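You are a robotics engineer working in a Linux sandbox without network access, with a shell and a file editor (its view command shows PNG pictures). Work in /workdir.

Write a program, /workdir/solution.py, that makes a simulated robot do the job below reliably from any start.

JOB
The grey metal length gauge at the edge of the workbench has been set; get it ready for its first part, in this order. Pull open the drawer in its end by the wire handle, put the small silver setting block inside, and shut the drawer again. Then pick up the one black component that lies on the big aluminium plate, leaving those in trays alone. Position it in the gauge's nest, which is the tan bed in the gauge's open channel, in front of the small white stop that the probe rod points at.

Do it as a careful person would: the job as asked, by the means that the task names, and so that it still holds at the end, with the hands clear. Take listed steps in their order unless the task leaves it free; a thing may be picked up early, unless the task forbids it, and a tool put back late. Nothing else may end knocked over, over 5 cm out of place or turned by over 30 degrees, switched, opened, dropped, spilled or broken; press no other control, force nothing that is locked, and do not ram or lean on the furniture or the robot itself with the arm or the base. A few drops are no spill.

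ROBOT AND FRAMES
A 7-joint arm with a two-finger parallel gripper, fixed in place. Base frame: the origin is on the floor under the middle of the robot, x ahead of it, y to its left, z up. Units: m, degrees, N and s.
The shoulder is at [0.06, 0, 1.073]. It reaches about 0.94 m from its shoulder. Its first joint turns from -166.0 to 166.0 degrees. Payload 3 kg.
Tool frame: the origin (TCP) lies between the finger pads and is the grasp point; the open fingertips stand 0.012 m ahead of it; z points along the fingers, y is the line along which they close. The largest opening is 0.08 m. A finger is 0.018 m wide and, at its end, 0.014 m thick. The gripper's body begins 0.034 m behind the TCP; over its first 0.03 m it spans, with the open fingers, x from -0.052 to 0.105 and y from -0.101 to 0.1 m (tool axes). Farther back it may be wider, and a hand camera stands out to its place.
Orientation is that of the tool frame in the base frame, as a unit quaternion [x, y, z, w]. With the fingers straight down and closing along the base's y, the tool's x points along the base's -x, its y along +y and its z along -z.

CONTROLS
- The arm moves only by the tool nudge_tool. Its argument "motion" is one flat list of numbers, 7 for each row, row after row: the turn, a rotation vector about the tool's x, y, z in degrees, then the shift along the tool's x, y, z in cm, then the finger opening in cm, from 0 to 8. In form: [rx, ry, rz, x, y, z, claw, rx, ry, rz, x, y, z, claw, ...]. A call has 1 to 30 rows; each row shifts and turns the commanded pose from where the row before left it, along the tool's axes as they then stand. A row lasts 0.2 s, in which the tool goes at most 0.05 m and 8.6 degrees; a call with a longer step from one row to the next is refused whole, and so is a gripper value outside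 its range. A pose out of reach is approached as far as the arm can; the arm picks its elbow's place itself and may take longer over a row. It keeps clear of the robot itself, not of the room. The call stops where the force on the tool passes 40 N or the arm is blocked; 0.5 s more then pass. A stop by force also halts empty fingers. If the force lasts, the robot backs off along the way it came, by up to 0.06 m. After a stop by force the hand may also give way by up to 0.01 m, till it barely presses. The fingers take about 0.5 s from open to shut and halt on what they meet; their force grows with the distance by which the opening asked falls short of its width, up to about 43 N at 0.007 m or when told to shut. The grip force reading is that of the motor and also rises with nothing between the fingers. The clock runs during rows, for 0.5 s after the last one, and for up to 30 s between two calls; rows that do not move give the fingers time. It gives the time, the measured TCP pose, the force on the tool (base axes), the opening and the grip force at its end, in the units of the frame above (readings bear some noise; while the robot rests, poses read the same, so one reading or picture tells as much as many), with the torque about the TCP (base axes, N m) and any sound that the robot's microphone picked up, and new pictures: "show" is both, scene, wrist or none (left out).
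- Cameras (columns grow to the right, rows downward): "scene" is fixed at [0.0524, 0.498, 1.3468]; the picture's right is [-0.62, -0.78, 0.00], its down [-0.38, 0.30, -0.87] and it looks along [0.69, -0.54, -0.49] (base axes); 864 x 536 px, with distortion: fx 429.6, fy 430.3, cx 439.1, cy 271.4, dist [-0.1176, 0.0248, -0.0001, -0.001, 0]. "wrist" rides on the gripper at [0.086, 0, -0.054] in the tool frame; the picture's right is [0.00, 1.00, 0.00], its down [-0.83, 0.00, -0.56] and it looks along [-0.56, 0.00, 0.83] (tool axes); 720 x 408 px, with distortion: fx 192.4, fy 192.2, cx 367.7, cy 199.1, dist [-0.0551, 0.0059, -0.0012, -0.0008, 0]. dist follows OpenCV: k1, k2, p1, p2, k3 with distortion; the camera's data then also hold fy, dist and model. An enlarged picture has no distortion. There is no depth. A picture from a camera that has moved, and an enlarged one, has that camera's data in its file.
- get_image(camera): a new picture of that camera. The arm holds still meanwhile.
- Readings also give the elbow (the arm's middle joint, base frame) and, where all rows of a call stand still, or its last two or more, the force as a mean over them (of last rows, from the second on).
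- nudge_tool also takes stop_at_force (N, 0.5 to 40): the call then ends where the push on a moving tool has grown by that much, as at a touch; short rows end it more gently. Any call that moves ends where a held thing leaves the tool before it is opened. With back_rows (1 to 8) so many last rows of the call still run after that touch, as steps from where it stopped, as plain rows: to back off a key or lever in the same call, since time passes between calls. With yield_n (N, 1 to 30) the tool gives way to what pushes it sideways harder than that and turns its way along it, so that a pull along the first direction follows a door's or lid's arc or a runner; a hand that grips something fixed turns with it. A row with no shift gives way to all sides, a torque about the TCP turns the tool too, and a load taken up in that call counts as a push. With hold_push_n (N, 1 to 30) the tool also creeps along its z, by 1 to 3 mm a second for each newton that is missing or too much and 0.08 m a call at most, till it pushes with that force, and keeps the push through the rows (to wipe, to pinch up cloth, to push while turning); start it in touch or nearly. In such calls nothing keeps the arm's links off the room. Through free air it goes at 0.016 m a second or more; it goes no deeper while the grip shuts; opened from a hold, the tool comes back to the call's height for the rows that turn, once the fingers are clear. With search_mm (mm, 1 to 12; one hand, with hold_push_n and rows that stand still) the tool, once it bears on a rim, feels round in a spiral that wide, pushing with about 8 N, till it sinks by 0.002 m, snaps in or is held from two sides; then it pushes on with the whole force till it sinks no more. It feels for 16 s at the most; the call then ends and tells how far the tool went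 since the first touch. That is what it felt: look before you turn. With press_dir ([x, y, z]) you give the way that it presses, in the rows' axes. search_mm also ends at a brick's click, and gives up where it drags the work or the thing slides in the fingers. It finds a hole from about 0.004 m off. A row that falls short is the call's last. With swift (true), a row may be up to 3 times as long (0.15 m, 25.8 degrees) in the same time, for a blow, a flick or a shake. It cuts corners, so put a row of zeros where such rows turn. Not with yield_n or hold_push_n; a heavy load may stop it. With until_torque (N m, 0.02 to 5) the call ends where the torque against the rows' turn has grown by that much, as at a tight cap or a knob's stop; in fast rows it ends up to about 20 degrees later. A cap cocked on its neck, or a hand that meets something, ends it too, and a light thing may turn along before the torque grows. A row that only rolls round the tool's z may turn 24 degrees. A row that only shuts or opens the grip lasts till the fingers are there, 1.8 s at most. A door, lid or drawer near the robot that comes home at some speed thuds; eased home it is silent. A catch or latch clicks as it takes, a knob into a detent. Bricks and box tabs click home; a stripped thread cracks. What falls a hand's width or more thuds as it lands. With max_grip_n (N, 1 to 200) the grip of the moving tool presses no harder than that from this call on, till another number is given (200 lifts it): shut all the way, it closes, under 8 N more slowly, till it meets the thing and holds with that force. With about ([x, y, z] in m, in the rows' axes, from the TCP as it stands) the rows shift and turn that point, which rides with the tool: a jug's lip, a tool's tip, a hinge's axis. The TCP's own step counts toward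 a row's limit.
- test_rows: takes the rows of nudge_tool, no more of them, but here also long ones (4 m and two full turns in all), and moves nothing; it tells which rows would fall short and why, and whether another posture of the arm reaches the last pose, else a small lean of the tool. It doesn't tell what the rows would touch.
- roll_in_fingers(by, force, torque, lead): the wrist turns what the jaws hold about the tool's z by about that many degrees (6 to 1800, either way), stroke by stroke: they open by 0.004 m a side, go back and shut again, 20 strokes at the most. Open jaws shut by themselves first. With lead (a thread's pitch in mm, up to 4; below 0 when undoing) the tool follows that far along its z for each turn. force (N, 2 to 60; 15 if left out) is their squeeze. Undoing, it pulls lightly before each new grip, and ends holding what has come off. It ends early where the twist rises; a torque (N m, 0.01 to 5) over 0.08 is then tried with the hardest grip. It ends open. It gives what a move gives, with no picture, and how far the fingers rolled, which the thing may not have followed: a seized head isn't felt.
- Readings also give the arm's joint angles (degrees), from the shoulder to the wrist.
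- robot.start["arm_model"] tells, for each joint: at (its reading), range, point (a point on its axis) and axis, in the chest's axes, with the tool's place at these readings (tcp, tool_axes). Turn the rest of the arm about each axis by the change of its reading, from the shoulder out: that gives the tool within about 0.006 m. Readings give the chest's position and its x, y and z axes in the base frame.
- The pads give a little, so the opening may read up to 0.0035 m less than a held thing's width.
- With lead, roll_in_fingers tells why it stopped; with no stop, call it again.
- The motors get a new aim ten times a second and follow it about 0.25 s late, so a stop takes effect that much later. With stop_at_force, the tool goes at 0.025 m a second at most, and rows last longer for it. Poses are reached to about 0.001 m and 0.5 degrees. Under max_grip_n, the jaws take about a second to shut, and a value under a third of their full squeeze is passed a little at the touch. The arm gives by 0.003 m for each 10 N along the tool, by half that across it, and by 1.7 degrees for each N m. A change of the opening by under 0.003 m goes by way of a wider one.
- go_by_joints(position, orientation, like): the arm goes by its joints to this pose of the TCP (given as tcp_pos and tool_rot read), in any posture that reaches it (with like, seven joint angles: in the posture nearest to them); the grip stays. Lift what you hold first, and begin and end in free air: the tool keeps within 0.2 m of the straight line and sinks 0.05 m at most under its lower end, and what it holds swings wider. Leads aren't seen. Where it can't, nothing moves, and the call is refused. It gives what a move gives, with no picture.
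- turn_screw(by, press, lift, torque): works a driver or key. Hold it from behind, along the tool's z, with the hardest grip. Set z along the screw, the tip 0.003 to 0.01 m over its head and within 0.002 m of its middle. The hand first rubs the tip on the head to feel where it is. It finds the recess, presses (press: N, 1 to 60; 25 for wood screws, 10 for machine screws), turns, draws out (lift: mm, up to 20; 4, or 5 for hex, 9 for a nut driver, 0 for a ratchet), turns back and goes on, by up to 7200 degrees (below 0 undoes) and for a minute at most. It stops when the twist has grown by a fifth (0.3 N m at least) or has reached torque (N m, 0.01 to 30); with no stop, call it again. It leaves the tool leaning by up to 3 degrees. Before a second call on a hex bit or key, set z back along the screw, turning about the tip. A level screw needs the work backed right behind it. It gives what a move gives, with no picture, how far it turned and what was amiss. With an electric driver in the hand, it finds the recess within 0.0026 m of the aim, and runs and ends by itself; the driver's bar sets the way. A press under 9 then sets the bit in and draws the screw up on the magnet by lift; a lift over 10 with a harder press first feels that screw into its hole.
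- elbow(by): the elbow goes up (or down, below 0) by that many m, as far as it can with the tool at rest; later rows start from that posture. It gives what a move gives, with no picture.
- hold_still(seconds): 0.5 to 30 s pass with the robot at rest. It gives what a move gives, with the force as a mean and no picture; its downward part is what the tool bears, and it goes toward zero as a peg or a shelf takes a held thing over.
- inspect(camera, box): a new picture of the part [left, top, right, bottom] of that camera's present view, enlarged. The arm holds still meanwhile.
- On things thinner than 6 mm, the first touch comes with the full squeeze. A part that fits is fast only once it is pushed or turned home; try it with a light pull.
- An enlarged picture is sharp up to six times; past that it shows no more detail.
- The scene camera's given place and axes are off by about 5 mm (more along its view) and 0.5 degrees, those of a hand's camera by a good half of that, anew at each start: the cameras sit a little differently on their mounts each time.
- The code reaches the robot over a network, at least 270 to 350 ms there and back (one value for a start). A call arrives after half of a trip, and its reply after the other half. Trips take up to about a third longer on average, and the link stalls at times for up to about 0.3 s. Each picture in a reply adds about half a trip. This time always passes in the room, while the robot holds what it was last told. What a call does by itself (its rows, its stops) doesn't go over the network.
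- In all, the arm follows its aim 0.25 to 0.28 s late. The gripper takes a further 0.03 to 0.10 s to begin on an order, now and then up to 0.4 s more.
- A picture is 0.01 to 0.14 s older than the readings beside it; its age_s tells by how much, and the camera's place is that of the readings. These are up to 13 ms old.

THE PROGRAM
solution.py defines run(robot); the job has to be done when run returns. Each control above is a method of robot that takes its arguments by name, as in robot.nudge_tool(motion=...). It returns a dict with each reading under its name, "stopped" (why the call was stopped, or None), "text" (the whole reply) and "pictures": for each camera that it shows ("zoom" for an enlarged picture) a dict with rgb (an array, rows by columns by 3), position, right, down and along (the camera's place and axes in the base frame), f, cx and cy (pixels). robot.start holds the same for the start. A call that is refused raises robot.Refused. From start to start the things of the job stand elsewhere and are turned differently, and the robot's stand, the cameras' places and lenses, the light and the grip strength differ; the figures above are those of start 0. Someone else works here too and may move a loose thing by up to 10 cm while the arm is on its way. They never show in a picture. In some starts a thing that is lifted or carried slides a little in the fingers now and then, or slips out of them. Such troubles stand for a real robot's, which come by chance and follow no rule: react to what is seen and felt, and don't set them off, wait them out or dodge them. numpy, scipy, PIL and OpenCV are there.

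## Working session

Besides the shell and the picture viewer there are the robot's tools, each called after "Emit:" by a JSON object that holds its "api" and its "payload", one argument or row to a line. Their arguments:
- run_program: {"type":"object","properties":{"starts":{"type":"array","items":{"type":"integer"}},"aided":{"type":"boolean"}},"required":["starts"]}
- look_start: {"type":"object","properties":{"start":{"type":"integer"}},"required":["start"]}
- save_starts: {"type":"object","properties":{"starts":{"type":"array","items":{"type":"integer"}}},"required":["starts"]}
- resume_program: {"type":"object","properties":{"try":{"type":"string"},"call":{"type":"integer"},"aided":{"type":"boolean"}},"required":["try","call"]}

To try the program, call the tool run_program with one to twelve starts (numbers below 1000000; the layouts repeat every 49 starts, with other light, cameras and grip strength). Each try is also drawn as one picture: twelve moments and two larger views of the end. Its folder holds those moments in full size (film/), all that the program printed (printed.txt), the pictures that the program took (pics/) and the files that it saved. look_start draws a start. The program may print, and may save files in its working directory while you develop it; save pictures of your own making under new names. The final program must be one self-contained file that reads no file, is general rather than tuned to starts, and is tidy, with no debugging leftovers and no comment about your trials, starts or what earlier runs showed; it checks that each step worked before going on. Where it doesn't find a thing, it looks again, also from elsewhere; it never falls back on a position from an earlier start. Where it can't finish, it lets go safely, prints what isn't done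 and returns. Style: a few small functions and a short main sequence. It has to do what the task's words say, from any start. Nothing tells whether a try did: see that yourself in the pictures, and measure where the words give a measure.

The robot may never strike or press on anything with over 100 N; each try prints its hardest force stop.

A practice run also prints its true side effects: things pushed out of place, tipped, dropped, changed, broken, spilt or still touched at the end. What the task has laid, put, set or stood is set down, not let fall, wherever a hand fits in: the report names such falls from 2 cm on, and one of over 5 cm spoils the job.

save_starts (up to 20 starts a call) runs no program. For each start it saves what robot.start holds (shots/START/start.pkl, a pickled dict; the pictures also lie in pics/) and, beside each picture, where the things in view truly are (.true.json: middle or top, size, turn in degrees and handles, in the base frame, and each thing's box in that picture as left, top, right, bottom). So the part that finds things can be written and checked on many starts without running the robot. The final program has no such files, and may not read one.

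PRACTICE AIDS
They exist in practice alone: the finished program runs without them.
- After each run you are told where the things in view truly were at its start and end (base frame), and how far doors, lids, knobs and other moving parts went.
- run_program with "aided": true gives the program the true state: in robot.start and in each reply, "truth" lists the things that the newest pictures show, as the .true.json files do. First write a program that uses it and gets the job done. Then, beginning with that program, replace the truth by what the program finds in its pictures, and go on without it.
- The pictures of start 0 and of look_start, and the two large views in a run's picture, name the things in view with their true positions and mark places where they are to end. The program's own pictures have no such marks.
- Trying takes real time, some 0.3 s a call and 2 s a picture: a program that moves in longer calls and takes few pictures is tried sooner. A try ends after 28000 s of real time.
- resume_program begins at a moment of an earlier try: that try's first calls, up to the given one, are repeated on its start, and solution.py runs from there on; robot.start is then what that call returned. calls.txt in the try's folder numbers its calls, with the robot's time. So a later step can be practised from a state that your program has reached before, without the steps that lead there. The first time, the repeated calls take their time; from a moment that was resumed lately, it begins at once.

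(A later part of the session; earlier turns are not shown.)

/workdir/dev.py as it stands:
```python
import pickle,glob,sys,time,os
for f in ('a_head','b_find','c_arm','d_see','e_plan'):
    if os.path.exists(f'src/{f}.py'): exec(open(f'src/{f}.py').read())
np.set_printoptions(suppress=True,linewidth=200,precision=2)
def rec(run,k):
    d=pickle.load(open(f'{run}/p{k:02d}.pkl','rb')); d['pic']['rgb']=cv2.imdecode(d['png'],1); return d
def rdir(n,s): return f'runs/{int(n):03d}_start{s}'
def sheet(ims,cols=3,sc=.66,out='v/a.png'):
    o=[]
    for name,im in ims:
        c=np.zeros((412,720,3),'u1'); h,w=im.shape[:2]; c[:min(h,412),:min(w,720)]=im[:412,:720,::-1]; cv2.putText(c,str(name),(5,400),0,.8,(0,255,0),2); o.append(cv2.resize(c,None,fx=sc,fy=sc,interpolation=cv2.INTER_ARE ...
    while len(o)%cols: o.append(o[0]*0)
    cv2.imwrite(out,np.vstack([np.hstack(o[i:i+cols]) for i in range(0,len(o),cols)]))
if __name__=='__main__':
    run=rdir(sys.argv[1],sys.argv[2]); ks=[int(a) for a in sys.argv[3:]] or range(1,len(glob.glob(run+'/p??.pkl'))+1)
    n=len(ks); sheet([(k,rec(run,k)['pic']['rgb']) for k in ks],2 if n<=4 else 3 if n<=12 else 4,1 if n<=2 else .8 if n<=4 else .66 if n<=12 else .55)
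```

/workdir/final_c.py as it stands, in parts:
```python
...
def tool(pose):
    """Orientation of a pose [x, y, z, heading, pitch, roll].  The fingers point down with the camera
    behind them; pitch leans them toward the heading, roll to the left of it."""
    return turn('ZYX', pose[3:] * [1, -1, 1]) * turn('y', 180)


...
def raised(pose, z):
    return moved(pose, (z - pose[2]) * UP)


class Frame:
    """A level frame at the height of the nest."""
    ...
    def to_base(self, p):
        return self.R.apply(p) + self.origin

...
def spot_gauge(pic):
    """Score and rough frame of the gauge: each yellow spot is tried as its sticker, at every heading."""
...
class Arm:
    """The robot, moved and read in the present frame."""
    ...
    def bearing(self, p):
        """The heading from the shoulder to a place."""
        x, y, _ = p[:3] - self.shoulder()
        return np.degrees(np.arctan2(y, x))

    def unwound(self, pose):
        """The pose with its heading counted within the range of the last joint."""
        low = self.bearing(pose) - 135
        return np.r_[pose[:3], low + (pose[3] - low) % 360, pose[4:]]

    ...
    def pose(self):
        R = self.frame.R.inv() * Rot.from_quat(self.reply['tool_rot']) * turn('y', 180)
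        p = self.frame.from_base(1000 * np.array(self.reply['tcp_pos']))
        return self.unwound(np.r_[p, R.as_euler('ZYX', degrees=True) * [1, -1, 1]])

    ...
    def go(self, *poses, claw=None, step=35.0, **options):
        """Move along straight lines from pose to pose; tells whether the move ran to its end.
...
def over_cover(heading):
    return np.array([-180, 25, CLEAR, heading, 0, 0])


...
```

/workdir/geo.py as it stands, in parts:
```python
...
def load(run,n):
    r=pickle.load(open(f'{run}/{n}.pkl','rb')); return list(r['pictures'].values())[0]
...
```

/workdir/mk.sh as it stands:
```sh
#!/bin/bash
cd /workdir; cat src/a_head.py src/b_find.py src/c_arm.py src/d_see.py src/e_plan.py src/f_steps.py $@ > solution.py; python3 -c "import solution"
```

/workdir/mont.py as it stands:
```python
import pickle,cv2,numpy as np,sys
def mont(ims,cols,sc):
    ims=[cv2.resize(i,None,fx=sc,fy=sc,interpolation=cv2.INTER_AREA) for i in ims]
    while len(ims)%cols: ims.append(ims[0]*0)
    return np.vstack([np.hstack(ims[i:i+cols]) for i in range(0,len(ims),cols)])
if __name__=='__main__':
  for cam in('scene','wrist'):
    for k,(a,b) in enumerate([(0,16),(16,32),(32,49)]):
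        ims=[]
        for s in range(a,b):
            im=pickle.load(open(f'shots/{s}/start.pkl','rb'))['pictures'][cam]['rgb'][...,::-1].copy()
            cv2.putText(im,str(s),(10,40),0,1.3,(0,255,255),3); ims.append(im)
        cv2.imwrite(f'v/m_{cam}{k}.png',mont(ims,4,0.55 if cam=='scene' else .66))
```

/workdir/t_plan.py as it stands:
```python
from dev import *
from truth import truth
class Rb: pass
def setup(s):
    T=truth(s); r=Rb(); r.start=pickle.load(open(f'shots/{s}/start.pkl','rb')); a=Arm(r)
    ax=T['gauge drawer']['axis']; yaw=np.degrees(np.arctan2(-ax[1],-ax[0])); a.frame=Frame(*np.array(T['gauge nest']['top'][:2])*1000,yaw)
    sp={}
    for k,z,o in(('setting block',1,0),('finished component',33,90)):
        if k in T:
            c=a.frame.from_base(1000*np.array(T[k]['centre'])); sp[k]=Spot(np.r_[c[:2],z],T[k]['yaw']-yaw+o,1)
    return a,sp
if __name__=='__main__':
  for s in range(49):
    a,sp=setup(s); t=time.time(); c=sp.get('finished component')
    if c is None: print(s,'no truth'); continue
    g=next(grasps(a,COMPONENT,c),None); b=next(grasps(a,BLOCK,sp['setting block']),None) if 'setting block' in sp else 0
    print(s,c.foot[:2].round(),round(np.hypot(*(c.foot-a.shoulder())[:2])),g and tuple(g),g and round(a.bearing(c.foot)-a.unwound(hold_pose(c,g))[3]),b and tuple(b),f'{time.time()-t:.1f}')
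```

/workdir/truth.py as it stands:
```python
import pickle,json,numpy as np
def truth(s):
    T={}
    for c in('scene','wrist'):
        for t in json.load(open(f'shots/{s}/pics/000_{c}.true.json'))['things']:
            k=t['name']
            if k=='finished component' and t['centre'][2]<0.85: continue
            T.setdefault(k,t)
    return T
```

Emit:
{"api": "run_program", "payload": {
  "starts": [6030,6032,6039,6042,6045,6049,6055,6060,6064,6067,6072,6075]
}}

```text
start 6030: the program ran to its end; ended at 196 s after 88 calls; force stops 0; side effects: none; picture: runs/044_start6030/film.png
truly, at the start (base frame, m): gauge drawer middle [0.454, -0.381, 0.79], slid to 0.0 (shut 0.0, open 0.15); setting block middle [0.409, -0.361, 0.837], turned 107.0 degrees; finished component middle [0.712, -0.62, 0.868], turned -85.0 degrees; gauge nest top [0.65, -0.405, 0.832], turned 0.0 degrees; reset button middle [0.216, -0.617, 0.837], slid to -0.0 (shut 0.0, open 0.004); gauge button middle [0.167, -0.617, 0.837], slid to -0.0 (shut 0.0, open 0.004); nip button middle [0.117, -0.617, 0.837], slid to -0.0 (shut 0.0, open 0.004); bench power switch middle [0.064, -0.617, 0.84], turned to 90.0 degrees (shut 0.0, open 90.0); finished component middle [0.452, -0.538, 0.824], turned -1.0 degrees; finished component middle [0.452, -0.581, 0.824], turned 1.0 degrees; finished component middle [0.453, -0.624, 0.841], turned -1.0 degrees; finished component middle [0.485, -0.496, 0.824], turned 0.0 degrees; finished component middle [0.485, -0.539, 0.824], turned 1.0 degrees; finished component middle [0.485, -0.496, 0.807], turned 0.0 degrees; finished component middle [0.485, -0.582, 0.824], turned -2.0 degrees; finished component middle [0.453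, -0.667, 0.841], turned 0.0 degrees
truly, at the end (base frame, m): gauge drawer middle [0.454, -0.381, 0.79], slid to -0.0 (shut 0.0, open 0.15); finished component middle [0.651, -0.404, 0.835], turned -89.0 degrees; gauge nest top [0.65, -0.405, 0.832], turned 0.0 degrees; steel rod middle [0.571, -0.386, 0.836], turned 0.0 degrees; gauge probe middle [0.731, -0.405, 0.836], slid to -0.0 (shut 0.0, open 0.036); thin air tube middle [0.652, -0.296, 0.821]; long nylon shim middle [0.833, -0.408, 0.902], turned 0.0 degrees; finished component middle [0.551, -0.539, 0.824], turned 0.0 degrees; finished component middle [0.584, -0.538, 0.807], turned -1.0 degrees; finished component middle [0.518, -0.496, 0.807], turned 1.0 degrees; finished component middle [0.485, -0.496, 0.824], turned 0.0 degrees; finished component middle [0.518, -0.539, 0.824], turned -1.0 degrees; finished component middle [0.584, -0.582, 0.824], turned 1.0 degrees; finished component middle [0.485, -0.539, 0.824], turned 1.0 degrees; blister tray middle [0.518, -0.602, 0.839], turned 0.0 degrees; finished component middle [0.452, -0.538, 0.824], turned -1.0 degrees
truly, parts that move: gauge drawer slides from 0 (shut) to 150 (open) mm: 0 at the start, 0 to 130.4 on the way, -0 at the end; reset button slides from 0 (shut) to 4 (open) mm: -0 at the start, -0 to -0 on the way, -0 at the end; gauge button slides from 0 (shut) to 4 (open) mm: -0 at the start, -0 to -0 on the way, -0 at the end; nip button slides from 0 (shut) to 4 (open) mm: -0 at the start, -0 to -0 on the way, -0 at the end; bench power switch turns from 0 (shut) to 90 (open) degrees: 90 at the start, 90 to 90 on the way, 90 at the end; gauge probe slides from 0 (shut) to 36 (open) mm: -0 at the start, -0 to -0 on the way, -0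 at the end; second far bristle tips slides from 0 (shut) to 28 (open) mm: -0 at the start, -0 to -0 on the way, -0 at the end; second far bristle tuft turns from 0 (shut) to 50 (open) degrees: -0 at the start, -0 to -0 on the way, -0 at the end

start 6032: the program ran to its end; ended at 228 s after 103 calls; force stops 0; side effects: none; picture: runs/044_start6032/film.png
truly, at the start (base frame, m): gauge drawer middle [0.591, 0.263, 0.79], slid to 0.0 (shut 0.0, open 0.15); setting block middle [0.621, 0.252, 0.837], turned 100.0 degrees; finished component middle [0.887, 0.375, 0.868], turned 7.0 degrees; gauge nest top [0.746, 0.385, 0.832], turned 45.0 degrees
truly, at the end (base frame, m): gauge drawer middle [0.591, 0.263, 0.79], slid to -0.0 (shut 0.0, open 0.15); finished component middle [0.747, 0.387, 0.835], turned -44.0 degrees; gauge nest top [0.746, 0.385, 0.832], turned 45.0 degrees; steel rod middle [0.676, 0.343, 0.836], turned 45.0 degrees; gauge probe middle [0.803, 0.443, 0.836], slid to -0.0 (shut 0.0, open 0.036); nylon shim middle [0.832, 0.524, 0.902], turned 45.0 degrees; thin air tube middle [0.67, 0.464, 0.821]; nylon shim middle [0.839, 0.531, 0.902], turned 45.0 degrees; long nylon shim middle [0.877, 0.512, 0.902], turned 45.0 degrees; finished component middle [0.771, 0.221, 0.824], turned 45.0 degrees; finished component middle [0.793, 0.244, 0.807], turned 44.0 degrees; finished component middle [0.716, 0.228, 0.807], turned 46.0 degrees; finished component middle [0.693, 0.205, 0.824], turned 45.0 degrees; finished component middle [0.747, 0.197, 0.824], turned 44.0 degrees; finished component middle [0.824, 0.213, 0.824], turned 46.0 degrees; finished component middle [0.693, 0.204, 0.807], turned 45.0 degrees
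truly, parts that move: gauge drawer slides from 0 (shut) to 150 (open) mm: 0 at the start, 0 to 128.6 on the way, -0 at the end; reset button slides from 0 (shut) to 4 (open) mm: -0 at the start, -0 to -0 on the way, -0 at the end; gauge button slides from 0 (shut) to 4 (open) mm: -0 at the start, -0 to -0 on the way, -0 at the end; nip button slides from 0 (shut) to 4 (open) mm: -0 at the start, -0 to -0 on the way, -0 at the end; bench power switch turns from 0 (shut) to 90 (open) degrees: 90 at the start, 90 to 90 on the way, 90 at the end; gauge probe slides from 0 (shut) to 36 (open) mm: -0 at the start, -0 to -0 on the way, -0 at the end; second far bristle tips slides from 0 (shut) to 28 (open) mm: -0 at the start, -0 to -0 on the way, -0 at the end

start 6039: the program ran to its end; ended at 250 s after 108 calls; force stops 0; side effects: none; picture: runs/044_start6039/film.png
truly, at the start (base frame, m): gauge drawer middle [0.193, -0.59, 0.79], slid to 0.0 (shut 0.0, open 0.15); setting block middle [0.258, -0.565, 0.837], turned -32.0 degrees; finished component middle [0.323, -0.877, 0.868], turned 89.0 degrees; gauge nest top [0.315, -0.746, 0.832], turned -45.0 degrees; bench power switch middle [-0.249, -0.482, 0.84], turned to 90.0 degrees (shut 0.0, open 90.0); nip button middle [-0.212, -0.519, 0.837], slid to -0.0 (shut 0.0, open 0.004); gauge button middle [-0.177, -0.554, 0.837], slid to -0.0 (shut 0.0, open 0.004); reset button middle [-0.142, -0.589, 0.837], slid to -0.0 (shut 0.0, open 0.004); ink pad middle [-0.308, -0.598, 0.788], turned -45.0 degrees; parts scale tare button middle [-0.411, -0.489, 0.799], slid to -0.0 (shut 0.0, open 0.002); raw component middle [-0.189, -0.702, 0.787], turned -42.0 degrees; parts scale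 middle [-0.389, -0.389, 0.789], turned -45.0 degrees; raw component middle [-0.225, -0.739, 0.787], turned -38.0 degrees; raw component middle [-0.145, -0.732, 0.787], turned -45.0 degrees; parts tray middle [-0.166, -0.753, 0.786], turned -45.0 degrees; raw component middle [-0.188, -0.776, 0.787], turned -44.0 degrees
truly, at the end (base frame, m): gauge drawer middle [0.193, -0.59, 0.79], slid to -0.0 (shut 0.0, open 0.15); finished component middle [0.316, -0.745, 0.835], turned 45.0 degrees; gauge nest top [0.315, -0.746, 0.832], turned -45.0 degrees; steel rod middle [0.273, -0.676, 0.836], turned -45.0 degrees; gauge probe middle [0.372, -0.803, 0.836], slid to -0.0 (shut 0.0, open 0.036); thin air tube middle [0.393, -0.67, 0.821]; long nylon shim middle [0.442, -0.877, 0.902], turned -45.0 degrees; finished component middle [0.15, -0.771, 0.824], turned -45.0 degrees; finished component middle [0.174, -0.793, 0.807], turned -46.0 degrees; finished component middle [0.157, -0.716, 0.807], turned -44.0 degrees; finished component middle [0.134, -0.693, 0.824], turned -45.0 degrees; finished component middle [0.127, -0.747, 0.824], turned -46.0 degrees; finished component middle [0.143, -0.824, 0.824], turned -44.0 degrees; finished component middle [0.104, -0.724, 0.824], turned -44.0 degrees; blister tray middle [0.082, -0.793, 0.839], turned -45.0 degrees; finished component middle [0.081, -0.7, 0.824], turned -46.0 degrees
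truly, parts that move: gauge drawer slides from 0 (shut) to 150 (open) mm: 0 at the start, 0 to 129.3 on the way, -0 at the end; bench power switch turns from 0 (shut) to 90 (open) degrees: 90 at the start, 90 to 90 on the way, 90 at the end; nip button slides from 0 (shut) to 4 (open) mm: -0 at the start, -0 to -0 on the way, -0 at the end; gauge button slides from 0 (shut) to 4 (open) mm: -0 at the start, -0 to -0 on the way, -0 at the end; reset button slides from 0 (shut) to 4 (open) mm: -0 at the start, -0 to -0 on the way, -0 at the end; parts scale tare button slides from 0 (shut) to 2 (open) mm: -0 at the start, -0 to -0 on the way, -0 at the end; gauge probe slides from 0 (shut) to 36 (open) mm: -0 at the start, -0 to -0 on the way, -0 at the end; second far bristle tips slides from 0 (shut) to 28 (open) mm: -0 at the start, -0 to -0 on the way, -0 at the end

start 6042: the program ran to its end; ended at 209 s after 97 calls; force stops 0; side effects: none; picture: runs/044_start6042/film.png
truly, at the start (base frame, m): gauge drawer middle [0.331, 0.504, 0.79], slid to 0.0 (shut 0.0, open 0.15); setting block middle [0.366, 0.47, 0.837], turned 154.0 degrees; gauge drawer tray top [0.331, 0.49, 0.778], turned 90.0 degrees; finished component middle [0.453, 0.794, 0.868], turned -104.0 degrees; gauge nest top [0.355, 0.7, 0.832], turned 90.0 degrees; gauge button middle [0.567, 0.217, 0.837], slid to -0.0 (shut 0.0, open 0.004); reset button middle [0.567, 0.266, 0.837], slid to -0.0 (shut 0.0, open 0.004); nip button middle [0.567, 0.167, 0.837], slid to -0.0 (shut 0.0, open 0.004); bench power switch middle [0.567, 0.115, 0.84], turned to 90.0 degrees (shut 0.0, open 90.0); finished component middle [0.488, 0.502, 0.824], turned 89.0 degrees;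 finished component middle [0.531, 0.502, 0.824], turned 91.0 degrees; finished component middle [0.574, 0.503, 0.841], turned 89.0 degrees; finished component middle [0.445, 0.535, 0.824], turned 90.0 degrees; finished component middle [0.488, 0.535, 0.824], turned 91.0 degrees; raw component middle [0.68, 0.313, 0.787], turned 93.0 degrees; finished component middle [0.445, 0.535, 0.807], turned 90.0 degrees
truly, at the end (base frame, m): finished component middle [0.355, 0.7, 0.835], turned -179.0 degrees; gauge nest top [0.355, 0.7, 0.832], turned 90.0 degrees; steel rod middle [0.335, 0.621, 0.836], turned 90.0 degrees; gauge probe middle [0.355, 0.781, 0.836], slid to -0.0 (shut 0.0, open 0.036); thin air tube middle [0.245, 0.702, 0.821]; long nylon shim middle [0.357, 0.883, 0.902], turned 90.0 degrees; finished component middle [0.489, 0.601, 0.824], turned 90.0 degrees; finished component middle [0.488, 0.634, 0.807], turned 89.0 degrees; finished component middle [0.445, 0.568, 0.807], turned 91.0 degrees; finished component middle [0.488, 0.568, 0.824], turned 89.0 degrees; finished component middle [0.532, 0.634, 0.824], turned 91.0 degrees; blister tray middle [0.552, 0.569, 0.839], turned 90.0 degrees; blister tray middle [0.553, 0.568, 0.822], turned 90.0 degrees; finished component middle [0.574, 0.634, 0.807], turned 91.0 degrees; blister tray middle [0.553, 0.568, 0.805], turned 90.0 degrees; finished component middle [0.574, 0.601, 0.807], turned 90.0 degrees
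truly, parts that move: gauge drawer slides from 0 (shut) to 150 (open) mm: 0 at the start, 0 to 131.2 on the way, -0 at the end; gauge button slides from 0 (shut) to 4 (open) mm: -0 at the start, -0 to -0 on the way, -0 at the end; reset button slides from 0 (shut) to 4 (open) mm: -0 at the start, -0 to -0 on the way, -0 at the end; nip button slides from 0 (shut) to 4 (open) mm: -0 at the start, -0 to -0 on the way, -0 at the end; bench power switch turns from 0 (shut) to 90 (open) degrees: 90 at the start, 90 to 90 on the way, 90 at the end; gauge probe slides from 0 (shut) to 36 (open) mm: -0 at the start, -0 to -0 on the way, -0 at the end; second far bristle tips slides from 0 (shut) to 28 (open) mm: -0 at the start, -0 to -0 on the way, -0 at the end

start 6045: the program ran to its end; ended at 163 s after 73 calls; force stops 0; side effects: none; picture: runs/044_start6045/film.png
truly, at the start (base frame, m): gauge drawer middle [0.449, 0.122, 0.79], slid to 0.0 (shut 0.0, open 0.15); setting block middle [0.525, 0.133, 0.837], turned -3.0 degrees; finished component middle [0.863, 0.111, 0.868], turned 65.0 degrees; gauge nest top [0.605, 0.244, 0.832], turned 45.0 degrees; reset button middle [0.447, -0.213, 0.837], slid to -0.0 (shut 0.0, open 0.004); finished component middle [0.559, 0.009, 0.824], turned 44.0 degrees; gauge button middle [0.413, -0.248, 0.837], slid to -0.0 (shut 0.0, open 0.004); finished component middle [0.552, 0.063, 0.824], turned 45.0 degrees; finished component middle [0.589, -0.021, 0.824], turned 46.0 degrees; finished component middle [0.62, -0.051, 0.841], turned 44.0 degrees; finished component middle [0.582, 0.033, 0.824], turned 46.0 degrees; nip button middle [0.378, -0.283, 0.837], slid to -0.0 (shut 0.0, open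 0.004); finished component middle [0.552, 0.063, 0.807], turned 45.0 degrees; finished component middle [0.613, 0.002, 0.824], turned 43.0 degrees; first far bristle tips middle [0.709, -0.074, 0.928], slid to -0.0 (shut 0.0, open 0.028); finished component middle [0.606, 0.056, 0.824], turned 44.0 degrees
truly, at the end (base frame, m): gauge drawer middle [0.449, 0.122, 0.79], slid to -0.0 (shut 0.0, open 0.15); finished component middle [0.605, 0.244, 0.835], turned 136.0 degrees; gauge nest top [0.605, 0.244, 0.832], turned 45.0 degrees; steel rod middle [0.535, 0.202, 0.836], turned 45.0 degrees; gauge probe middle [0.662, 0.301, 0.836], slid to -0.0 (shut 0.0, open 0.036); nylon shim middle [0.691, 0.382, 0.902], turned 45.0 degrees; thin air tube middle [0.528, 0.322, 0.821]; long nylon shim middle [0.736, 0.371, 0.902], turned 45.0 degrees; finished component middle [0.629, 0.079, 0.824], turned 45.0 degrees; finished component middle [0.652, 0.103, 0.807], turned 44.0 degrees; finished component middle [0.575, 0.086, 0.807], turned 46.0 degrees; finished component middle [0.552, 0.063, 0.824], turned 45.0 degrees; finished component middle [0.606, 0.056, 0.824], turned 44.0 degrees; finished component middle [0.683, 0.072, 0.824], turned 46.0 degrees; finished component middle [0.552, 0.063, 0.807], turned 45.0 degrees; finished component middle [0.582, 0.033, 0.824], turned 46.0 degrees
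truly, parts that move: gauge drawer slides from 0 (shut) to 150 (open) mm: 0 at the start, 0 to 130.5 on the way, -0 at the end; reset button slides from 0 (shut) to 4 (open) mm: -0 at the start, -0 to -0 on the way, -0 at the end; gauge button slides from 0 (shut) to 4 (open) mm: -0 at the start, -0 to -0 on the way, -0 at the end; nip button slides from 0 (shut) to 4 (open) mm: -0 at the start, -0 to -0 on the way, -0 at the end; first far bristle tips slides from 0 (shut) to 28 (open) mm: -0 at the start, -0 to -0 on the way, -0 at the end; bench power switch turns from 0 (shut) to 90 (open) degrees: 90 at the start, 90 to 90 on the way, 90 at the end; gauge probe slides from 0 (shut) to 36 (open) mm: -0 at the start, -0 to -0 on the way, -0 at the end; second far bristle tips slides from 0 (shut) to 28 (open) mm: -0 at the start, -0 to -0 on the way, -0 at the end

start 6049: the program ran to its end; ended at 192 s after 89 calls; force stops 0; side effects: none; picture: runs/044_start6049/film.png
truly, at the start (base frame, m): gauge drawer middle [0.554, -0.181, 0.79], slid to 0.0 (shut 0.0, open 0.15); setting block middle [0.511, -0.228, 0.837], turned -95.0 degrees; finished component middle [0.84, -0.454, 0.868], turned 154.0 degrees; gauge nest top [0.75, -0.205, 0.832], turned 0.0 degrees; steel rod middle [0.671, -0.186, 0.836], turned 0.0 degrees; finished component middle [0.585, -0.296, 0.824], turned 0.0 degrees; finished component middle [0.585, -0.296, 0.807], turned 0.0 degrees; finished component middle [0.552, -0.338, 0.824], turned -1.0 degrees; finished component middle [0.618, -0.296, 0.807], turned 1.0 degrees; finished component middle [0.585, -0.339, 0.824], turned 1.0 degrees; finished component middle [0.618, -0.339, 0.824], turned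 -1.0 degrees; finished component middle [0.552, -0.381, 0.824], turned 1.0 degrees; thin air tube middle [0.752, -0.096, 0.821]; finished component middle [0.651, -0.339, 0.824], turned 0.0 degrees; finished component middle [0.585, -0.382, 0.824], turned -2.0 degrees; finished component middle [0.553, -0.424, 0.841], turned -1.0 degrees
truly, at the end (base frame, m): gauge drawer middle [0.554, -0.181, 0.79], slid to 0.0 (shut 0.0, open 0.15); finished component middle [0.751, -0.205, 0.835], turned 90.0 degrees; gauge nest top [0.75, -0.205, 0.832], turned 0.0 degrees; steel rod middle [0.671, -0.186, 0.836], turned 0.0 degrees; gauge probe middle [0.831, -0.205, 0.836], slid to -0.0 (shut 0.0, open 0.036); thin air tube middle [0.752, -0.096, 0.821]; long nylon shim middle [0.933, -0.208, 0.902], turned 0.0 degrees; finished component middle [0.651, -0.339, 0.824], turned 0.0 degrees; finished component middle [0.684, -0.338, 0.807], turned -1.0 degrees; finished component middle [0.618, -0.296, 0.807], turned 1.0 degrees; finished component middle [0.585, -0.296, 0.824], turned 0.0 degrees; finished component middle [0.618, -0.339, 0.824], turned -1.0 degrees; finished component middle [0.684, -0.382, 0.824], turned 1.0 degrees; finished component middle [0.585, -0.296, 0.807], turned 0.0 degrees; finished component middle [0.585, -0.339, 0.824], turned 1.0 degrees; blister tray middle [0.618, -0.402, 0.839], turned 0.0 degrees
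truly, parts that move: gauge drawer slides from 0 (shut) to 150 (open) mm: 0 at the start, 0 to 130.6 on the way, 0 at the end; reset button slides from 0 (shut) to 4 (open) mm: -0 at the start, -0 to -0 on the way, -0 at the end; gauge button slides from 0 (shut) to 4 (open) mm: -0 at the start, -0 to -0 on the way, -0 at the end; nip button slides from 0 (shut) to 4 (open) mm: -0 at the start, -0 to -0 on the way, -0 at the end; bench power switch turns from 0 (shut) to 90 (open) degrees: 90 at the start, 90 to 90 on the way, 90 at the end; gauge probe slides from 0 (shut) to 36 (open) mm: -0 at the start, -0 to -0 on the way, -0 at the end; second far bristle tips slides from 0 (shut) to 28 (open) mm: -0 at the start, -0 to -0 on the way, -0 at the end; second far bristle tuft turns from 0 (shut) to 50 (open) degrees: -0 at the start, -0 to -0 on the way, -0 at the end

start 6055: the program ran to its end; ended at 16 s after 13 calls; force stops 0; side effects: none; picture: runs/044_start6055/film.png
truly, at the start (base frame, m): gauge drawer middle [0.131, 0.504, 0.79], slid to 0.0 (shut 0.0, open 0.15); setting block middle [0.164, 0.494, 0.837], turned 61.0 degrees; finished component middle [0.355, 0.785, 0.868], turned -148.0 degrees; gauge nest top [0.155, 0.7, 0.832], turned 90.0 degrees
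truly, at the end (base frame, m): gauge drawer middle [0.131, 0.504, 0.79], slid to 0.0 (shut 0.0, open 0.15); setting block middle [0.164, 0.494, 0.837], turned 61.0 degrees; finished component middle [0.355, 0.785, 0.868], turned -148.0 degrees; gauge nest top [0.155, 0.7, 0.832], turned 90.0 degrees; steel rod middle [0.135, 0.621, 0.836], turned 90.0 degrees; thin air tube middle [0.046, 0.702, 0.821]; finished component middle [0.246, 0.535, 0.824], turned 90.0 degrees; finished component middle [0.246, 0.535, 0.807], turned 90.0 degrees; finished component middle [0.246, 0.568, 0.807], turned 91.0 degrees; finished component middle [0.288, 0.502, 0.824], turned 89.0 degrees; finished component middle [0.289, 0.535, 0.824], turned 91.0 degrees
truly, parts that move: gauge drawer slides from 0 (shut) to 150 (open) mm: 0 at the start, 0 to 0 on the way, 0 at the end
Not done: open the drawer; put the block in; shut the drawer; put the component in the nest. Reason: the gauge was not found.

start 6060: the program ran to its end; ended at 184 s after 86 calls; force stops 0; side effects: none; picture: runs/044_start6060/film.png
truly, at the start (base frame, m): gauge drawer middle [0.454, -0.281, 0.79], slid to 0.0 (shut 0.0, open 0.15); setting block middle [0.501, -0.271, 0.837], turned 120.0 degrees; finished component middle [0.73, -0.534, 0.868], turned 154.0 degrees; gauge nest top [0.65, -0.305, 0.832], turned 0.0 degrees; reset button middle [0.216, -0.517, 0.837], slid to -0.0 (shut 0.0, open 0.004); gauge button middle [0.167, -0.517, 0.837], slid to -0.0 (shut 0.0, open 0.004); nip button middle [0.117, -0.517, 0.837], slid to -0.0 (shut 0.0, open 0.004); bench power switch middle [0.064, -0.517, 0.84], turned to 90.0 degrees (shut 0.0, open 90.0);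 finished component middle [0.452, -0.438, 0.824], turned -1.0 degrees; finished component middle [0.452, -0.481, 0.824], turned 1.0 degrees; finished component middle [0.485, -0.396, 0.824], turned 0.0 degrees; finished component middle [0.453, -0.524, 0.841], turned -1.0 degrees; finished component middle [0.485, -0.439, 0.824], turned 1.0 degrees; finished component middle [0.485, -0.396, 0.807], turned 0.0 degrees; finished component middle [0.485, -0.482, 0.824], turned -2.0 degrees; finished component middle [0.453, -0.567, 0.841], turned 0.0 degrees
truly, at the end (base frame, m): gauge drawer middle [0.454, -0.281, 0.79], slid to 0.0 (shut 0.0, open 0.15); finished component middle [0.65, -0.306, 0.835], turned 91.0 degrees; gauge nest top [0.65, -0.305, 0.832], turned 0.0 degrees; steel rod middle [0.571, -0.286, 0.836], turned 0.0 degrees; gauge probe middle [0.731, -0.305, 0.836], slid to -0.0 (shut 0.0, open 0.036); nylon shim middle [0.809, -0.268, 0.902], turned 0.0 degrees; thin air tube middle [0.652, -0.196, 0.821]; nylon shim middle [0.819, -0.268, 0.902], turned 0.0 degrees; long nylon shim middle [0.833, -0.308, 0.902], turned 0.0 degrees; finished component middle [0.551, -0.439, 0.824], turned 0.0 degrees; finished component middle [0.584, -0.438, 0.807], turned -1.0 degrees; finished component middle [0.518, -0.396, 0.807], turned 1.0 degrees; finished component middle [0.485, -0.396, 0.824], turned 0.0 degrees; finished component middle [0.518, -0.439, 0.824], turned -1.0 degrees; finished component middle [0.584, -0.482, 0.824], turned 1.0 degrees; finished component middle [0.485, -0.396, 0.807], turned 0.0 degrees
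truly, parts that move: gauge drawer slides from 0 (shut) to 150 (open) mm: 0 at the start, 0 to 133.1 on the way, 0 at the end; reset button slides from 0 (shut) to 4 (open) mm: -0 at the start, -0 to -0 on the way, -0 at the end; gauge button slides from 0 (shut) to 4 (open) mm: -0 at the start, -0 to -0 on the way, -0 at the end; nip button slides from 0 (shut) to 4 (open) mm: -0 at the start, -0 to -0 on the way, -0 at the end; bench power switch turns from 0 (shut) to 90 (open) degrees: 90 at the start, 90 to 90 on the way, 90 at the end; gauge probe slides from 0 (shut) to 36 (open) mm: -0 at the start, -0 to -0 on the way, -0 at the end; second far bristle tips slides from 0 (shut) to 28 (open) mm: -0 at the start, -0 to -0 on the way, -0 at the end; far nipper jaw turns from 0 (shut) to 7 (open) degrees: 7 at the start, 7 to 7 on the way, 7 at the end

start 6064: the program ran to its end; ended at 179 s after 89 calls; force stops 0; side effects: none; picture: runs/044_start6064/film.png
truly, at the start (base frame, m): gauge drawer middle [0.181, 0.504, 0.79], slid to 0.0 (shut 0.0, open 0.15); setting block middle [0.192, 0.537, 0.837], turned -106.0 degrees; finished component middle [0.363, 0.818, 0.868], turned -3.0 degrees; gauge nest top [0.205, 0.7, 0.832], turned 90.0 degrees; steel rod middle [0.185, 0.621, 0.836], turned 90.0 degrees; thin air tube middle [0.095, 0.702, 0.821]
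truly, at the end (base frame, m): gauge drawer middle [0.181, 0.504, 0.79], slid to -0.0 (shut 0.0, open 0.15); finished component middle [0.204, 0.698, 0.835], turned 1.0 degrees; gauge nest top [0.205, 0.7, 0.832], turned 90.0 degrees; steel rod middle [0.185, 0.621, 0.836], turned 90.0 degrees; gauge probe middle [0.205, 0.781, 0.836], slid to -0.0 (shut 0.0, open 0.036); thin air tube middle [0.095, 0.702, 0.821]; long nylon shim middle [0.207, 0.883, 0.902], turned 90.0 degrees; finished component middle [0.339, 0.601, 0.824], turned 90.0 degrees; finished component middle [0.338, 0.634, 0.807], turned 89.0 degrees; finished component middle [0.295, 0.568, 0.807], turned 91.0 degrees; finished component middle [0.338, 0.568, 0.824], turned 89.0 degrees; finished component middle [0.382, 0.634, 0.824], turned 91.0 degrees; blister tray middle [0.402, 0.569, 0.839], turned 90.0 degrees; blister tray middle [0.403, 0.568, 0.822], turned 90.0 degrees; finished component middle [0.424, 0.634, 0.807], turned 91.0 degrees; blister tray middle [0.403, 0.568, 0.805], turned 90.0 degrees
truly, parts that move: gauge drawer slides from 0 (shut) to 150 (open) mm: 0 at the start, 0 to 130.5 on the way, -0 at the end; reset button slides from 0 (shut) to 4 (open) mm: -0 at the start, -0 to -0 on the way, -0 at the end; gauge button slides from 0 (shut) to 4 (open) mm: -0 at the start, -0 to -0 on the way, -0 at the end; nip button slides from 0 (shut) to 4 (open) mm: -0 at the start, -0 to -0 on the way, -0 at the end; bench power switch turns from 0 (shut) to 90 (open) degrees: 90 at the start, 90 to 90 on the way, 90 at the end; gauge probe slides from 0 (shut) to 36 (open) mm: -0 at the start, -0 to -0 on the way, -0 at the end; second far bristle tips slides from 0 (shut) to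 28 (open) mm: -0 at the start, -0 to -0 on the way, -0 at the end; second far bristle tuft turns from 0 (shut) to 50 (open) degrees: -0 at the start, -0 to -0 on the way, -0 at the end

start 6067: the program ran to its end; ended at 151 s after 71 calls; force stops 0; side effects: none; picture: runs/044_start6067/film.png
truly, at the start (base frame, m): gauge drawer middle [0.231, 0.404, 0.79], slid to 0.0 (shut 0.0, open 0.15); setting block middle [0.271, 0.399, 0.837], turned 126.0 degrees; gauge drawer tray top [0.231, 0.39, 0.778], turned 90.0 degrees; finished component middle [0.536, 0.699, 0.868], turned -32.0 degrees; gauge nest top [0.255, 0.6, 0.832], turned 90.0 degrees; finished component middle [0.346, 0.435, 0.824], turned 90.0 degrees; finished component middle [0.388, 0.402, 0.824], turned 89.0 degrees; finished component middle [0.389, 0.435, 0.824], turned 91.0 degrees; steel rod middle [0.235, 0.521, 0.836], turned 90.0 degrees; first far bristle tips middle [0.554, 0.45, 0.928], slid to -0.0 (shut 0.0, open 0.028); finished component middle [0.389, 0.468, 0.824], turned 89.0 degrees; second far bristle tips middle [0.548, 0.481, 0.928], slid to -0.0 (shut 0.0, open 0.028); finished component middle [0.346, 0.435, 0.807], turned 90.0 degrees; finished component middle [0.431, 0.402, 0.824], turned 91.0 degrees; finished component middle [0.346, 0.468, 0.807], turned 91.0 degrees; finished component middle [0.432, 0.435, 0.824], turned 88.0 degrees
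truly, at the end (base frame, m): gauge drawer middle [0.231, 0.404, 0.79], slid to -0.0 (shut 0.0, open 0.15); finished component middle [0.255, 0.599, 0.835], turned 2.0 degrees; gauge nest top [0.255, 0.6, 0.832], turned 90.0 degrees; steel rod middle [0.235, 0.521, 0.836], turned 90.0 degrees; gauge probe middle [0.255, 0.681, 0.836], slid to -0.0 (shut 0.0, open 0.036); nylon shim middle [0.218, 0.759, 0.902], turned 90.0 degrees; thin air tube middle [0.146, 0.602, 0.821]; long nylon shim middle [0.258, 0.783, 0.902], turned 90.0 degrees; finished component middle [0.389, 0.501, 0.824], turned 90.0 degrees; finished component middle [0.388, 0.534, 0.807], turned 89.0 degrees; finished component middle [0.346, 0.468, 0.807], turned 91.0 degrees; finished component middle [0.389, 0.468, 0.824], turned 89.0 degrees; finished component middle [0.432, 0.534, 0.824], turned 91.0 degrees; blister tray middle [0.452, 0.468, 0.839], turned 90.0 degrees; blister tray middle [0.453, 0.468, 0.822], turned 90.0 degrees; finished component middle [0.474, 0.534, 0.807], turned 91.0 degrees
truly, parts that move: gauge drawer slides from 0 (shut) to 150 (open) mm: 0 at the start, 0 to 129.6 on the way, -0 at the end; first far bristle tips slides from 0 (shut) to 28 (open) mm: -0 at the start, -0 to -0 on the way, -0 at the end; second far bristle tips slides from 0 (shut) to 28 (open) mm: -0 at the start, -0 to -0 on the way, -0 at the end; reset button slides from 0 (shut) to 4 (open) mm: -0 at the start, -0 to -0 on the way, -0 at the end; gauge button slides from 0 (shut) to 4 (open) mm: -0 at the start, -0 to -0 on the way, -0 at the end; nip button slides from 0 (shut) to 4 (open) mm: -0 at the start, -0 to -0 on the way, -0 at the end; bench power switch turns from 0 (shut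) to 90 (open) degrees: 90 at the start, 90 to 90 on the way, 90 at the end; gauge probe slides from 0 (shut) to 36 (open) mm: -0 at the start, -0 to -0 on the way, -0 at the end

start 6072: the program ran to its end; ended at 157 s after 79 calls; force stops 0; side effects: none; picture: runs/044_start6072/film.png
truly, at the start (base frame, m): gauge drawer middle [0.554, -0.181, 0.79], slid to 0.0 (shut 0.0, open 0.15); setting block middle [0.528, -0.113, 0.837], turned -12.0 degrees; finished component middle [0.796, -0.386, 0.868], turned -142.0 degrees; gauge nest top [0.75, -0.205, 0.832], turned 0.0 degrees; gauge button middle [0.267, -0.417, 0.837], slid to -0.0 (shut 0.0, open 0.004); reset button middle [0.316, -0.417, 0.837], slid to -0.0 (shut 0.0, open 0.004); nip button middle [0.217, -0.417, 0.837], slid to -0.0 (shut 0.0, open 0.004); bench power switch middle [0.164, -0.417, 0.84], turned to 90.0 degrees (shut 0.0, open 90.0); raw component middle [0.363, -0.53, 0.787], turned 3.0 degrees; ink pad middle [0.205, -0.54, 0.788], turned 0.0 degrees; raw component middle [0.415, -0.52, 0.787], turned 0.0 degrees; finished component middle [0.553, -0.424, 0.841], turned -1.0 degrees; raw component middle [0.363, -0.582, 0.787], turned 7.0 degrees; finished component middle [0.552, -0.338, 0.824], turned -1.0 degrees; finished component middle [0.552, -0.381, 0.824], turned 1.0 degrees; parts tray middle [0.415, -0.55, 0.786], turned 0.0 degrees
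truly, at the end (base frame, m): gauge drawer middle [0.554, -0.181, 0.79], slid to -0.0 (shut 0.0, open 0.15); finished component middle [0.75, -0.205, 0.835], turned -90.0 degrees; gauge nest top [0.75, -0.205, 0.832], turned 0.0 degrees; steel rod middle [0.671, -0.186, 0.836], turned 0.0 degrees; gauge probe middle [0.831, -0.205, 0.836], slid to -0.0 (shut 0.0, open 0.036); thin air tube middle [0.752, -0.096, 0.821]; long nylon shim middle [0.933, -0.208, 0.902], turned 0.0 degrees; finished component middle [0.651, -0.339, 0.824], turned 0.0 degrees; finished component middle [0.684, -0.338, 0.807], turned -1.0 degrees; finished component middle [0.618, -0.296, 0.807], turned 1.0 degrees; finished component middle [0.585, -0.296, 0.824], turned 0.0 degrees; finished component middle [0.618, -0.339, 0.824], turned -1.0 degrees; finished component middle [0.684, -0.382, 0.824], turned 1.0 degrees; finished component middle [0.585, -0.339, 0.824], turned 1.0 degrees; blister tray middle [0.618, -0.402, 0.839], turned 0.0 degrees; finished component middle [0.552, -0.338, 0.824], turned -1.0 degrees
truly, parts that move: gauge drawer slides from 0 (shut) to 150 (open) mm: 0 at the start, 0 to 130.8 on the way, -0 at the end; gauge button slides from 0 (shut) to 4 (open) mm: -0 at the start, -0 to -0 on the way, -0 at the end; reset button slides from 0 (shut) to 4 (open) mm: -0 at the start, -0 to -0 on the way, -0 at the end; nip button slides from 0 (shut) to 4 (open) mm: -0 at the start, -0 to -0 on the way, -0 at the end; bench power switch turns from 0 (shut) to 90 (open) degrees: 90 at the start, 90 to 90 on the way, 90 at the end; gauge probe slides from 0 (shut) to 36 (open) mm: -0 at the start, -0 to -0 on the way, -0 at the end; second far bristle tips slides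 from 0 (shut) to 28 (open) mm: -0 at the start, -0 to -0 on the way, -0 at the end; second far bristle tuft turns from 0 (shut) to 50 (open) degrees: -0 at the start, -0 to -0 on the way, -0 at the end

start 6075: the program ran to its end; ended at 175 s after 86 calls; force stops 0; side effects: none; picture: runs/044_start6075/film.png
truly, at the start (base frame, m): gauge drawer middle [0.52, 0.263, 0.79], slid to 0.0 (shut 0.0, open 0.15); setting block middle [0.61, 0.306, 0.837], turned 62.0 degrees; finished component middle [0.852, 0.375, 0.868], turned -128.0 degrees; gauge nest top [0.675, 0.385, 0.832], turned 45.0 degrees; steel rod middle [0.606, 0.343, 0.836], turned 45.0 degrees; finished component middle [0.623, 0.205, 0.824], turned 45.0 degrees; thin air tube middle [0.599, 0.464, 0.821]; finished component middle [0.622, 0.204, 0.807], turned 45.0 degrees; finished component middle [0.646, 0.228, 0.807], turned 46.0 degrees; finished component middle [0.63, 0.151, 0.824], turned 44.0 degrees; finished component middle [0.653, 0.174, 0.824], turned 46.0 degrees; finished component middle [0.676, 0.197, 0.824], turned 44.0 degrees; finished component middle [0.7, 0.221, 0.824], turned 45.0 degrees; finished component middle [0.66, 0.12, 0.824], turned 46.0 degrees; finished component middle [0.683, 0.144, 0.824], turned 43.0 degrees
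truly, at the end (base frame, m): gauge drawer middle [0.52, 0.263, 0.79], slid to -0.0 (shut 0.0, open 0.15); finished component middle [0.676, 0.386, 0.835], turned 133.0 degrees; gauge nest top [0.675, 0.385, 0.832], turned 45.0 degrees; steel rod middle [0.606, 0.343, 0.836], turned 45.0 degrees; gauge probe middle [0.733, 0.443, 0.836], slid to -0.0 (shut 0.0, open 0.036); nylon shim middle [0.762, 0.524, 0.902], turned 45.0 degrees; thin air tube middle [0.599, 0.464, 0.821]; nylon shim middle [0.768, 0.531, 0.902], turned 45.0 degrees; long nylon shim middle [0.806, 0.513, 0.902], turned 45.0 degrees; finished component middle [0.7, 0.221, 0.824], turned 45.0 degrees; finished component middle [0.723, 0.244, 0.807], turned 44.0 degrees; finished component middle [0.646, 0.228, 0.807], turned 46.0 degrees; finished component middle [0.676, 0.197, 0.824], turned 44.0 degrees; finished component middle [0.754, 0.213, 0.824], turned 46.0 degrees; blister tray middle [0.722, 0.153, 0.839], turned 45.0 degrees; blister tray middle [0.722, 0.152, 0.822], turned 45.0 degrees
truly, parts that move: gauge drawer slides from 0 (shut) to 150 (open) mm: 0 at the start, 0 to 130 on the way, -0 at the end; reset button slides from 0 (shut) to 4 (open) mm: -0 at the start, -0 to -0 on the way, -0 at the end; gauge button slides from 0 (shut) to 4 (open) mm: -0 at the start, -0 to -0 on the way, -0 at the end; nip button slides from 0 (shut) to 4 (open) mm: -0 at the start, -0 to -0 on the way, -0 at the end; bench power switch turns from 0 (shut) to 90 (open) degrees: 90 at the start, 90 to 90 on the way, 90 at the end; gauge probe slides from 0 (shut) to 36 (open) mm: -0 at the start, -0 to -0 on the way, -0 at the end; second far bristle tips slides from 0 (shut) to 28 (open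) mm: -0 at the start, -0 to -0 on the way, -0 at the end
```

```bash
cd /workdir && cat runs/044_start6055/calls.txt | tr '\n' ';'; ls runs/044_start6055/pics | tr '\n' ' '; python3 - <<'E'
import cv2,glob
from mont import mont
r=[]
for f in sorted(glob.glob('runs/044_start6055/pics/*.png')):
    im=cv2.resize(cv2.imread(f),(440,250),interpolation=cv2.INTER_AREA); cv2.putText(im,f.split('/')[-1][:-4],(6,20),0,.6,(0,255,255),2); r.append(im)
cv2.imwrite('v/f6055.png',mont(r,4,1))
E
```

```text
1 3.6 s nudge_tool;2 4.0 s get_image;3 6.2 s nudge_tool;4 6.5 s get_image;5 8.3 s nudge_tool;6 8.6 s get_image;7 10.3 s nudge_tool;8 10.8 s get_image;9 12.6 s nudge_tool;10 12.9 s get_image;11 14.6 s nudge_tool;12 15.7 s nudge_tool;13 16.1 s get_image;000_scene.json 000_scene.png 000_wrist.json 000_wrist.png 002_wrist.json 002_wrist.png 005_wrist.json 005_wrist.png 007_wrist.json 007_wrist.png 009_wrist.json 009_wrist.png 012_wrist.json 012_wrist.png 015_wrist.json 015_wrist.png 
```

View /workdir/v/f6055.png

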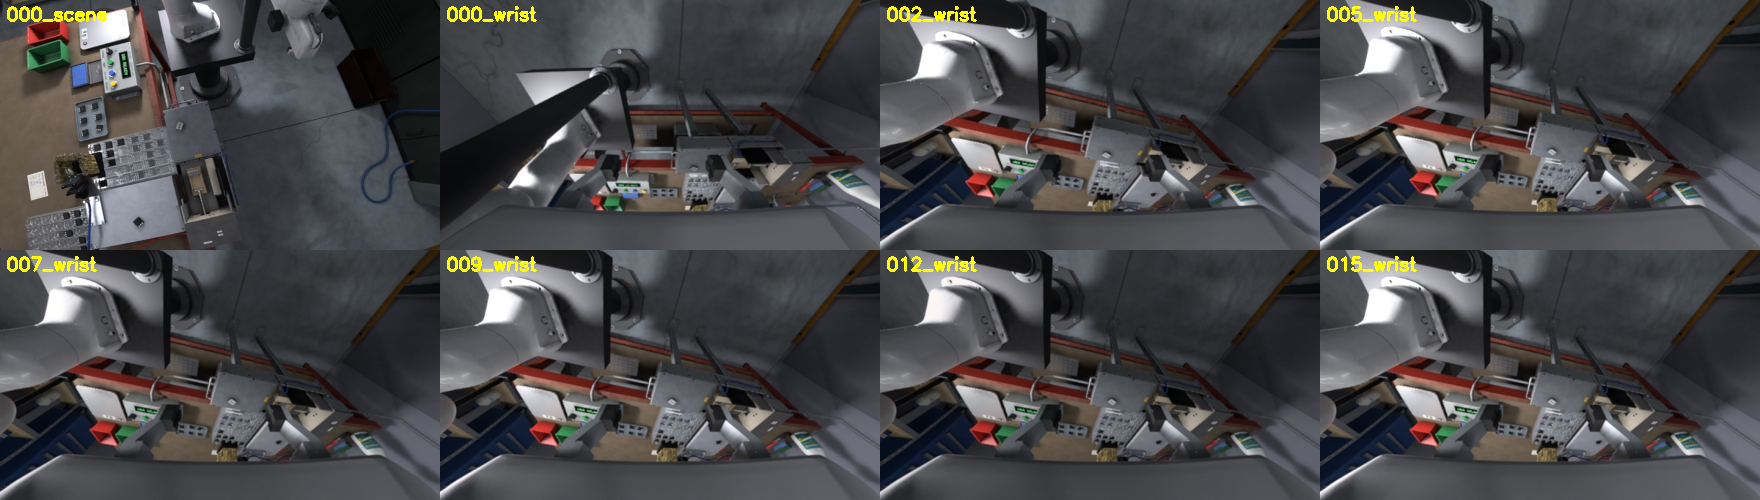

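```bash
cd /workdir && cat > solution.py <<'E'
def run(robot):
    print(robot.start['text'][:1500])
E
```

```text
(no output)
```

Emit:
{"api": "resume_program", "payload": {
  "try": "044_start6055",
  "call": 1
}}

```text
start 6055: the program ran to its end; ended at 4 s after 0 calls; force stops 0; side effects: none; picture: runs/045_start6055/film.png
truly, at the start (base frame, m): gauge drawer middle [0.131, 0.504, 0.79], slid to 0.0 (shut 0.0, open 0.15); setting block middle [0.164, 0.494, 0.837], turned 61.0 degrees; finished component middle [0.355, 0.785, 0.868], turned -148.0 degrees; gauge nest top [0.155, 0.7, 0.832], turned 90.0 degrees
truly, at the end (base frame, m): gauge drawer middle [0.131, 0.504, 0.79], slid to 0.0 (shut 0.0, open 0.15); setting block middle [0.164, 0.494, 0.837], turned 61.0 degrees; finished component middle [0.355, 0.785, 0.868], turned -148.0 degrees; gauge nest top [0.155, 0.7, 0.832], turned 90.0 degrees; steel rod middle [0.135, 0.621, 0.836], turned 90.0 degrees; thin air tube middle [0.046, 0.702, 0.821]; finished component middle [0.246, 0.535, 0.824], turned 90.0 degrees; finished component middle [0.246, 0.535, 0.807], turned 90.0 degrees; finished component middle [0.246, 0.568, 0.807], turned 91.0 degrees; finished component middle [0.288, 0.502, 0.824], turned 89.0 degrees
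truly, parts that move: gauge drawer slides from 0 (shut) to 150 (open) mm: 0 at the start, 0 to 0 on the way, 0 at the end
t: 3.6
tcp_pos: [-0.0752, 0.4212, 1.0678]
tool_rot: [-0.131, 0.991, 0.001, -0.002]
contact_force: [0.4, 0.3, -0.6]
torque: [0.01, 0.03, -0.01]
gripper_width: 0.0799
finger_force: 0.0
joint angles: [11.8, -85.6, 63.0, 131.5, 68.3, 106.9, 41.0]
elbow: [-0.2616, 0.0073, 1.1385]
out of reach, approached as far as the arm can: row 4 (row 4: the arm would meet the robot's body; short by 0.022 m and 3.0 degrees)
joints allow a turn about the tool's z of: [80.0, 0.0]
chest position: [0.0001, 0.0001, 1.0729]
chest axes: [[1.0, -0.0001, 0.0], [0.0001, 1.0, 0.0], [0.0, 0.0, 1.0]]
```

Emit:
{"api": "save_starts", "payload": {
  "starts": [6055]
}}

```text
shots/6055: start.pkl, pics/000_scene.true.json, pics/000_wrist.true.json
```

```bash
cd /workdir && cp final_c.py solution.py && cat > t_6055.py <<'E'
from t_plan import *
a,sp=setup(6055); st=a.robot.start
print(st['tcp_pos'],st['joint angles'],st['elbow'],{k:np.round(p['position'],3) for k,p in st['pictures'].items()})
for k,p in st['pictures'].items():
    s,f=spot_gauge(p); print(k,round(s,2),f and (f.origin.round(),f.yaw))
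print('pose',a.pose(),'goal',a.unwound(np.array([-180,25,230,-45,0,0.])))
import json
for f in sorted(glob.glob('runs/044_start6055/pics/0*_wrist.json')): print(np.round(json.load(open(f))['position'],3),end=' ')
E
python3 t_6055.py
```

```text
[-0.178, 0.37, 1.0724] [53.1, -41.7, 60.6, 135.9, 37.5, 72.0, 92.7] [-0.1034, -0.0988, 1.3348] {'scene': array([0.05, 0.65, 1.5 ]), 'wrist': array([-0.27,  0.37,  1.13])}
scene 0.89 (array([152., 698., 832.]), np.float64(90.0))
wrist 0.41 (array([-86., 393., 832.]), np.float64(99.0))
pose [-330.   333.   240.4  -90.    -0.     0. ] goal [-180.   25.  230.  -45.    0.    0.]
[-0.27  0.37  1.13] [-0.16  0.4   1.12] [-0.14  0.39  1.13] [-0.14  0.39  1.13] [-0.14  0.39  1.13] [-0.14  0.39  1.13] [-0.14  0.39  1.13] 
```

```bash
cd /workdir
python3 - <<'E'
import pickle,numpy as np
for s in range(49):
    st=pickle.load(open(f'/workdir/shots/{s}/start.pkl','rb')); j=np.round(st['joint angles']).astype(int)
    if abs(j[2])>12: print(s,j,st['tcp_pos'],np.round(st['pictures']['scene']['position'],2))
E
cat > src/x_post.py <<'E'

def _run(robot):
    arm = Arm(robot); arm.frame = Frame(155, 700, 90)
    show = lambda tag: print(tag, arm.pose().round(), np.round(arm.reply['joint angles']), arm.reply['elbow'], [l for l in arm.reply['text'].splitlines() if 'reach' in l or 'elbow w' in l])
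    goal = raised(over_cover(-45), 230)
    arm.reply = robot.elbow(by=.2); show('elbow')
    print(arm.go(goal)); show('go')
    q = (arm.frame.R * tool(goal)).as_quat().tolist(); p = (arm.frame.to_base(goal[:3]) / 1000).tolist()
    b = arm.bearing(goal) + arm.frame.yaw
    try:
        arm.reply = robot.go_by_joints(position=p, orientation=q, like=[b, 0, 0, 120, 0, 60, 0]); show('joints')
    except robot.Refused as e:
        print('refused', e)
E
./mk.sh src/dbg.py src/x_post.py
```

```text
3 [-24 -30 -19 138 -10  70 -37] [0.3397, -0.2881, 1.1262] [ 0.4  -0.5   1.35]
4 [ -6 -25 -30 131 -13  71 -30] [0.39, -0.2886, 1.1353] [ 0.22 -0.65  1.51]
8 [ 10 -22 -49 137 -19  60 -27] [0.4008, -0.3039, 1.0531] [0.22 0.65 1.35]
19 [ 96 -25  13 134   6  71 106] [-0.0881, 0.3956, 1.1371] [0.22 0.65 1.51]
21 [  0 -28 -48 134 -23  67 -36] [0.3198, -0.3646, 1.0928] [0.05 0.5  1.51]
24 [  8 -26 -45 139 -21  62 -24] [0.3925, -0.2854, 1.0629] [ 0.22 -0.65  1.51]
33 [ 20 -20 -43 126 -14  69 -16] [0.483, -0.2205, 1.1219] [ 0.4  -0.5   1.51]
45 [  6 -30 -45 136 -22  68 -26] [0.3719, -0.3042, 1.0952] [0.05 0.5  1.35]
46 [  4 -27 -47 137 -22  64 -29] [0.3628, -0.3217, 1.0737] [ 0.05 -0.65  1.51]
```

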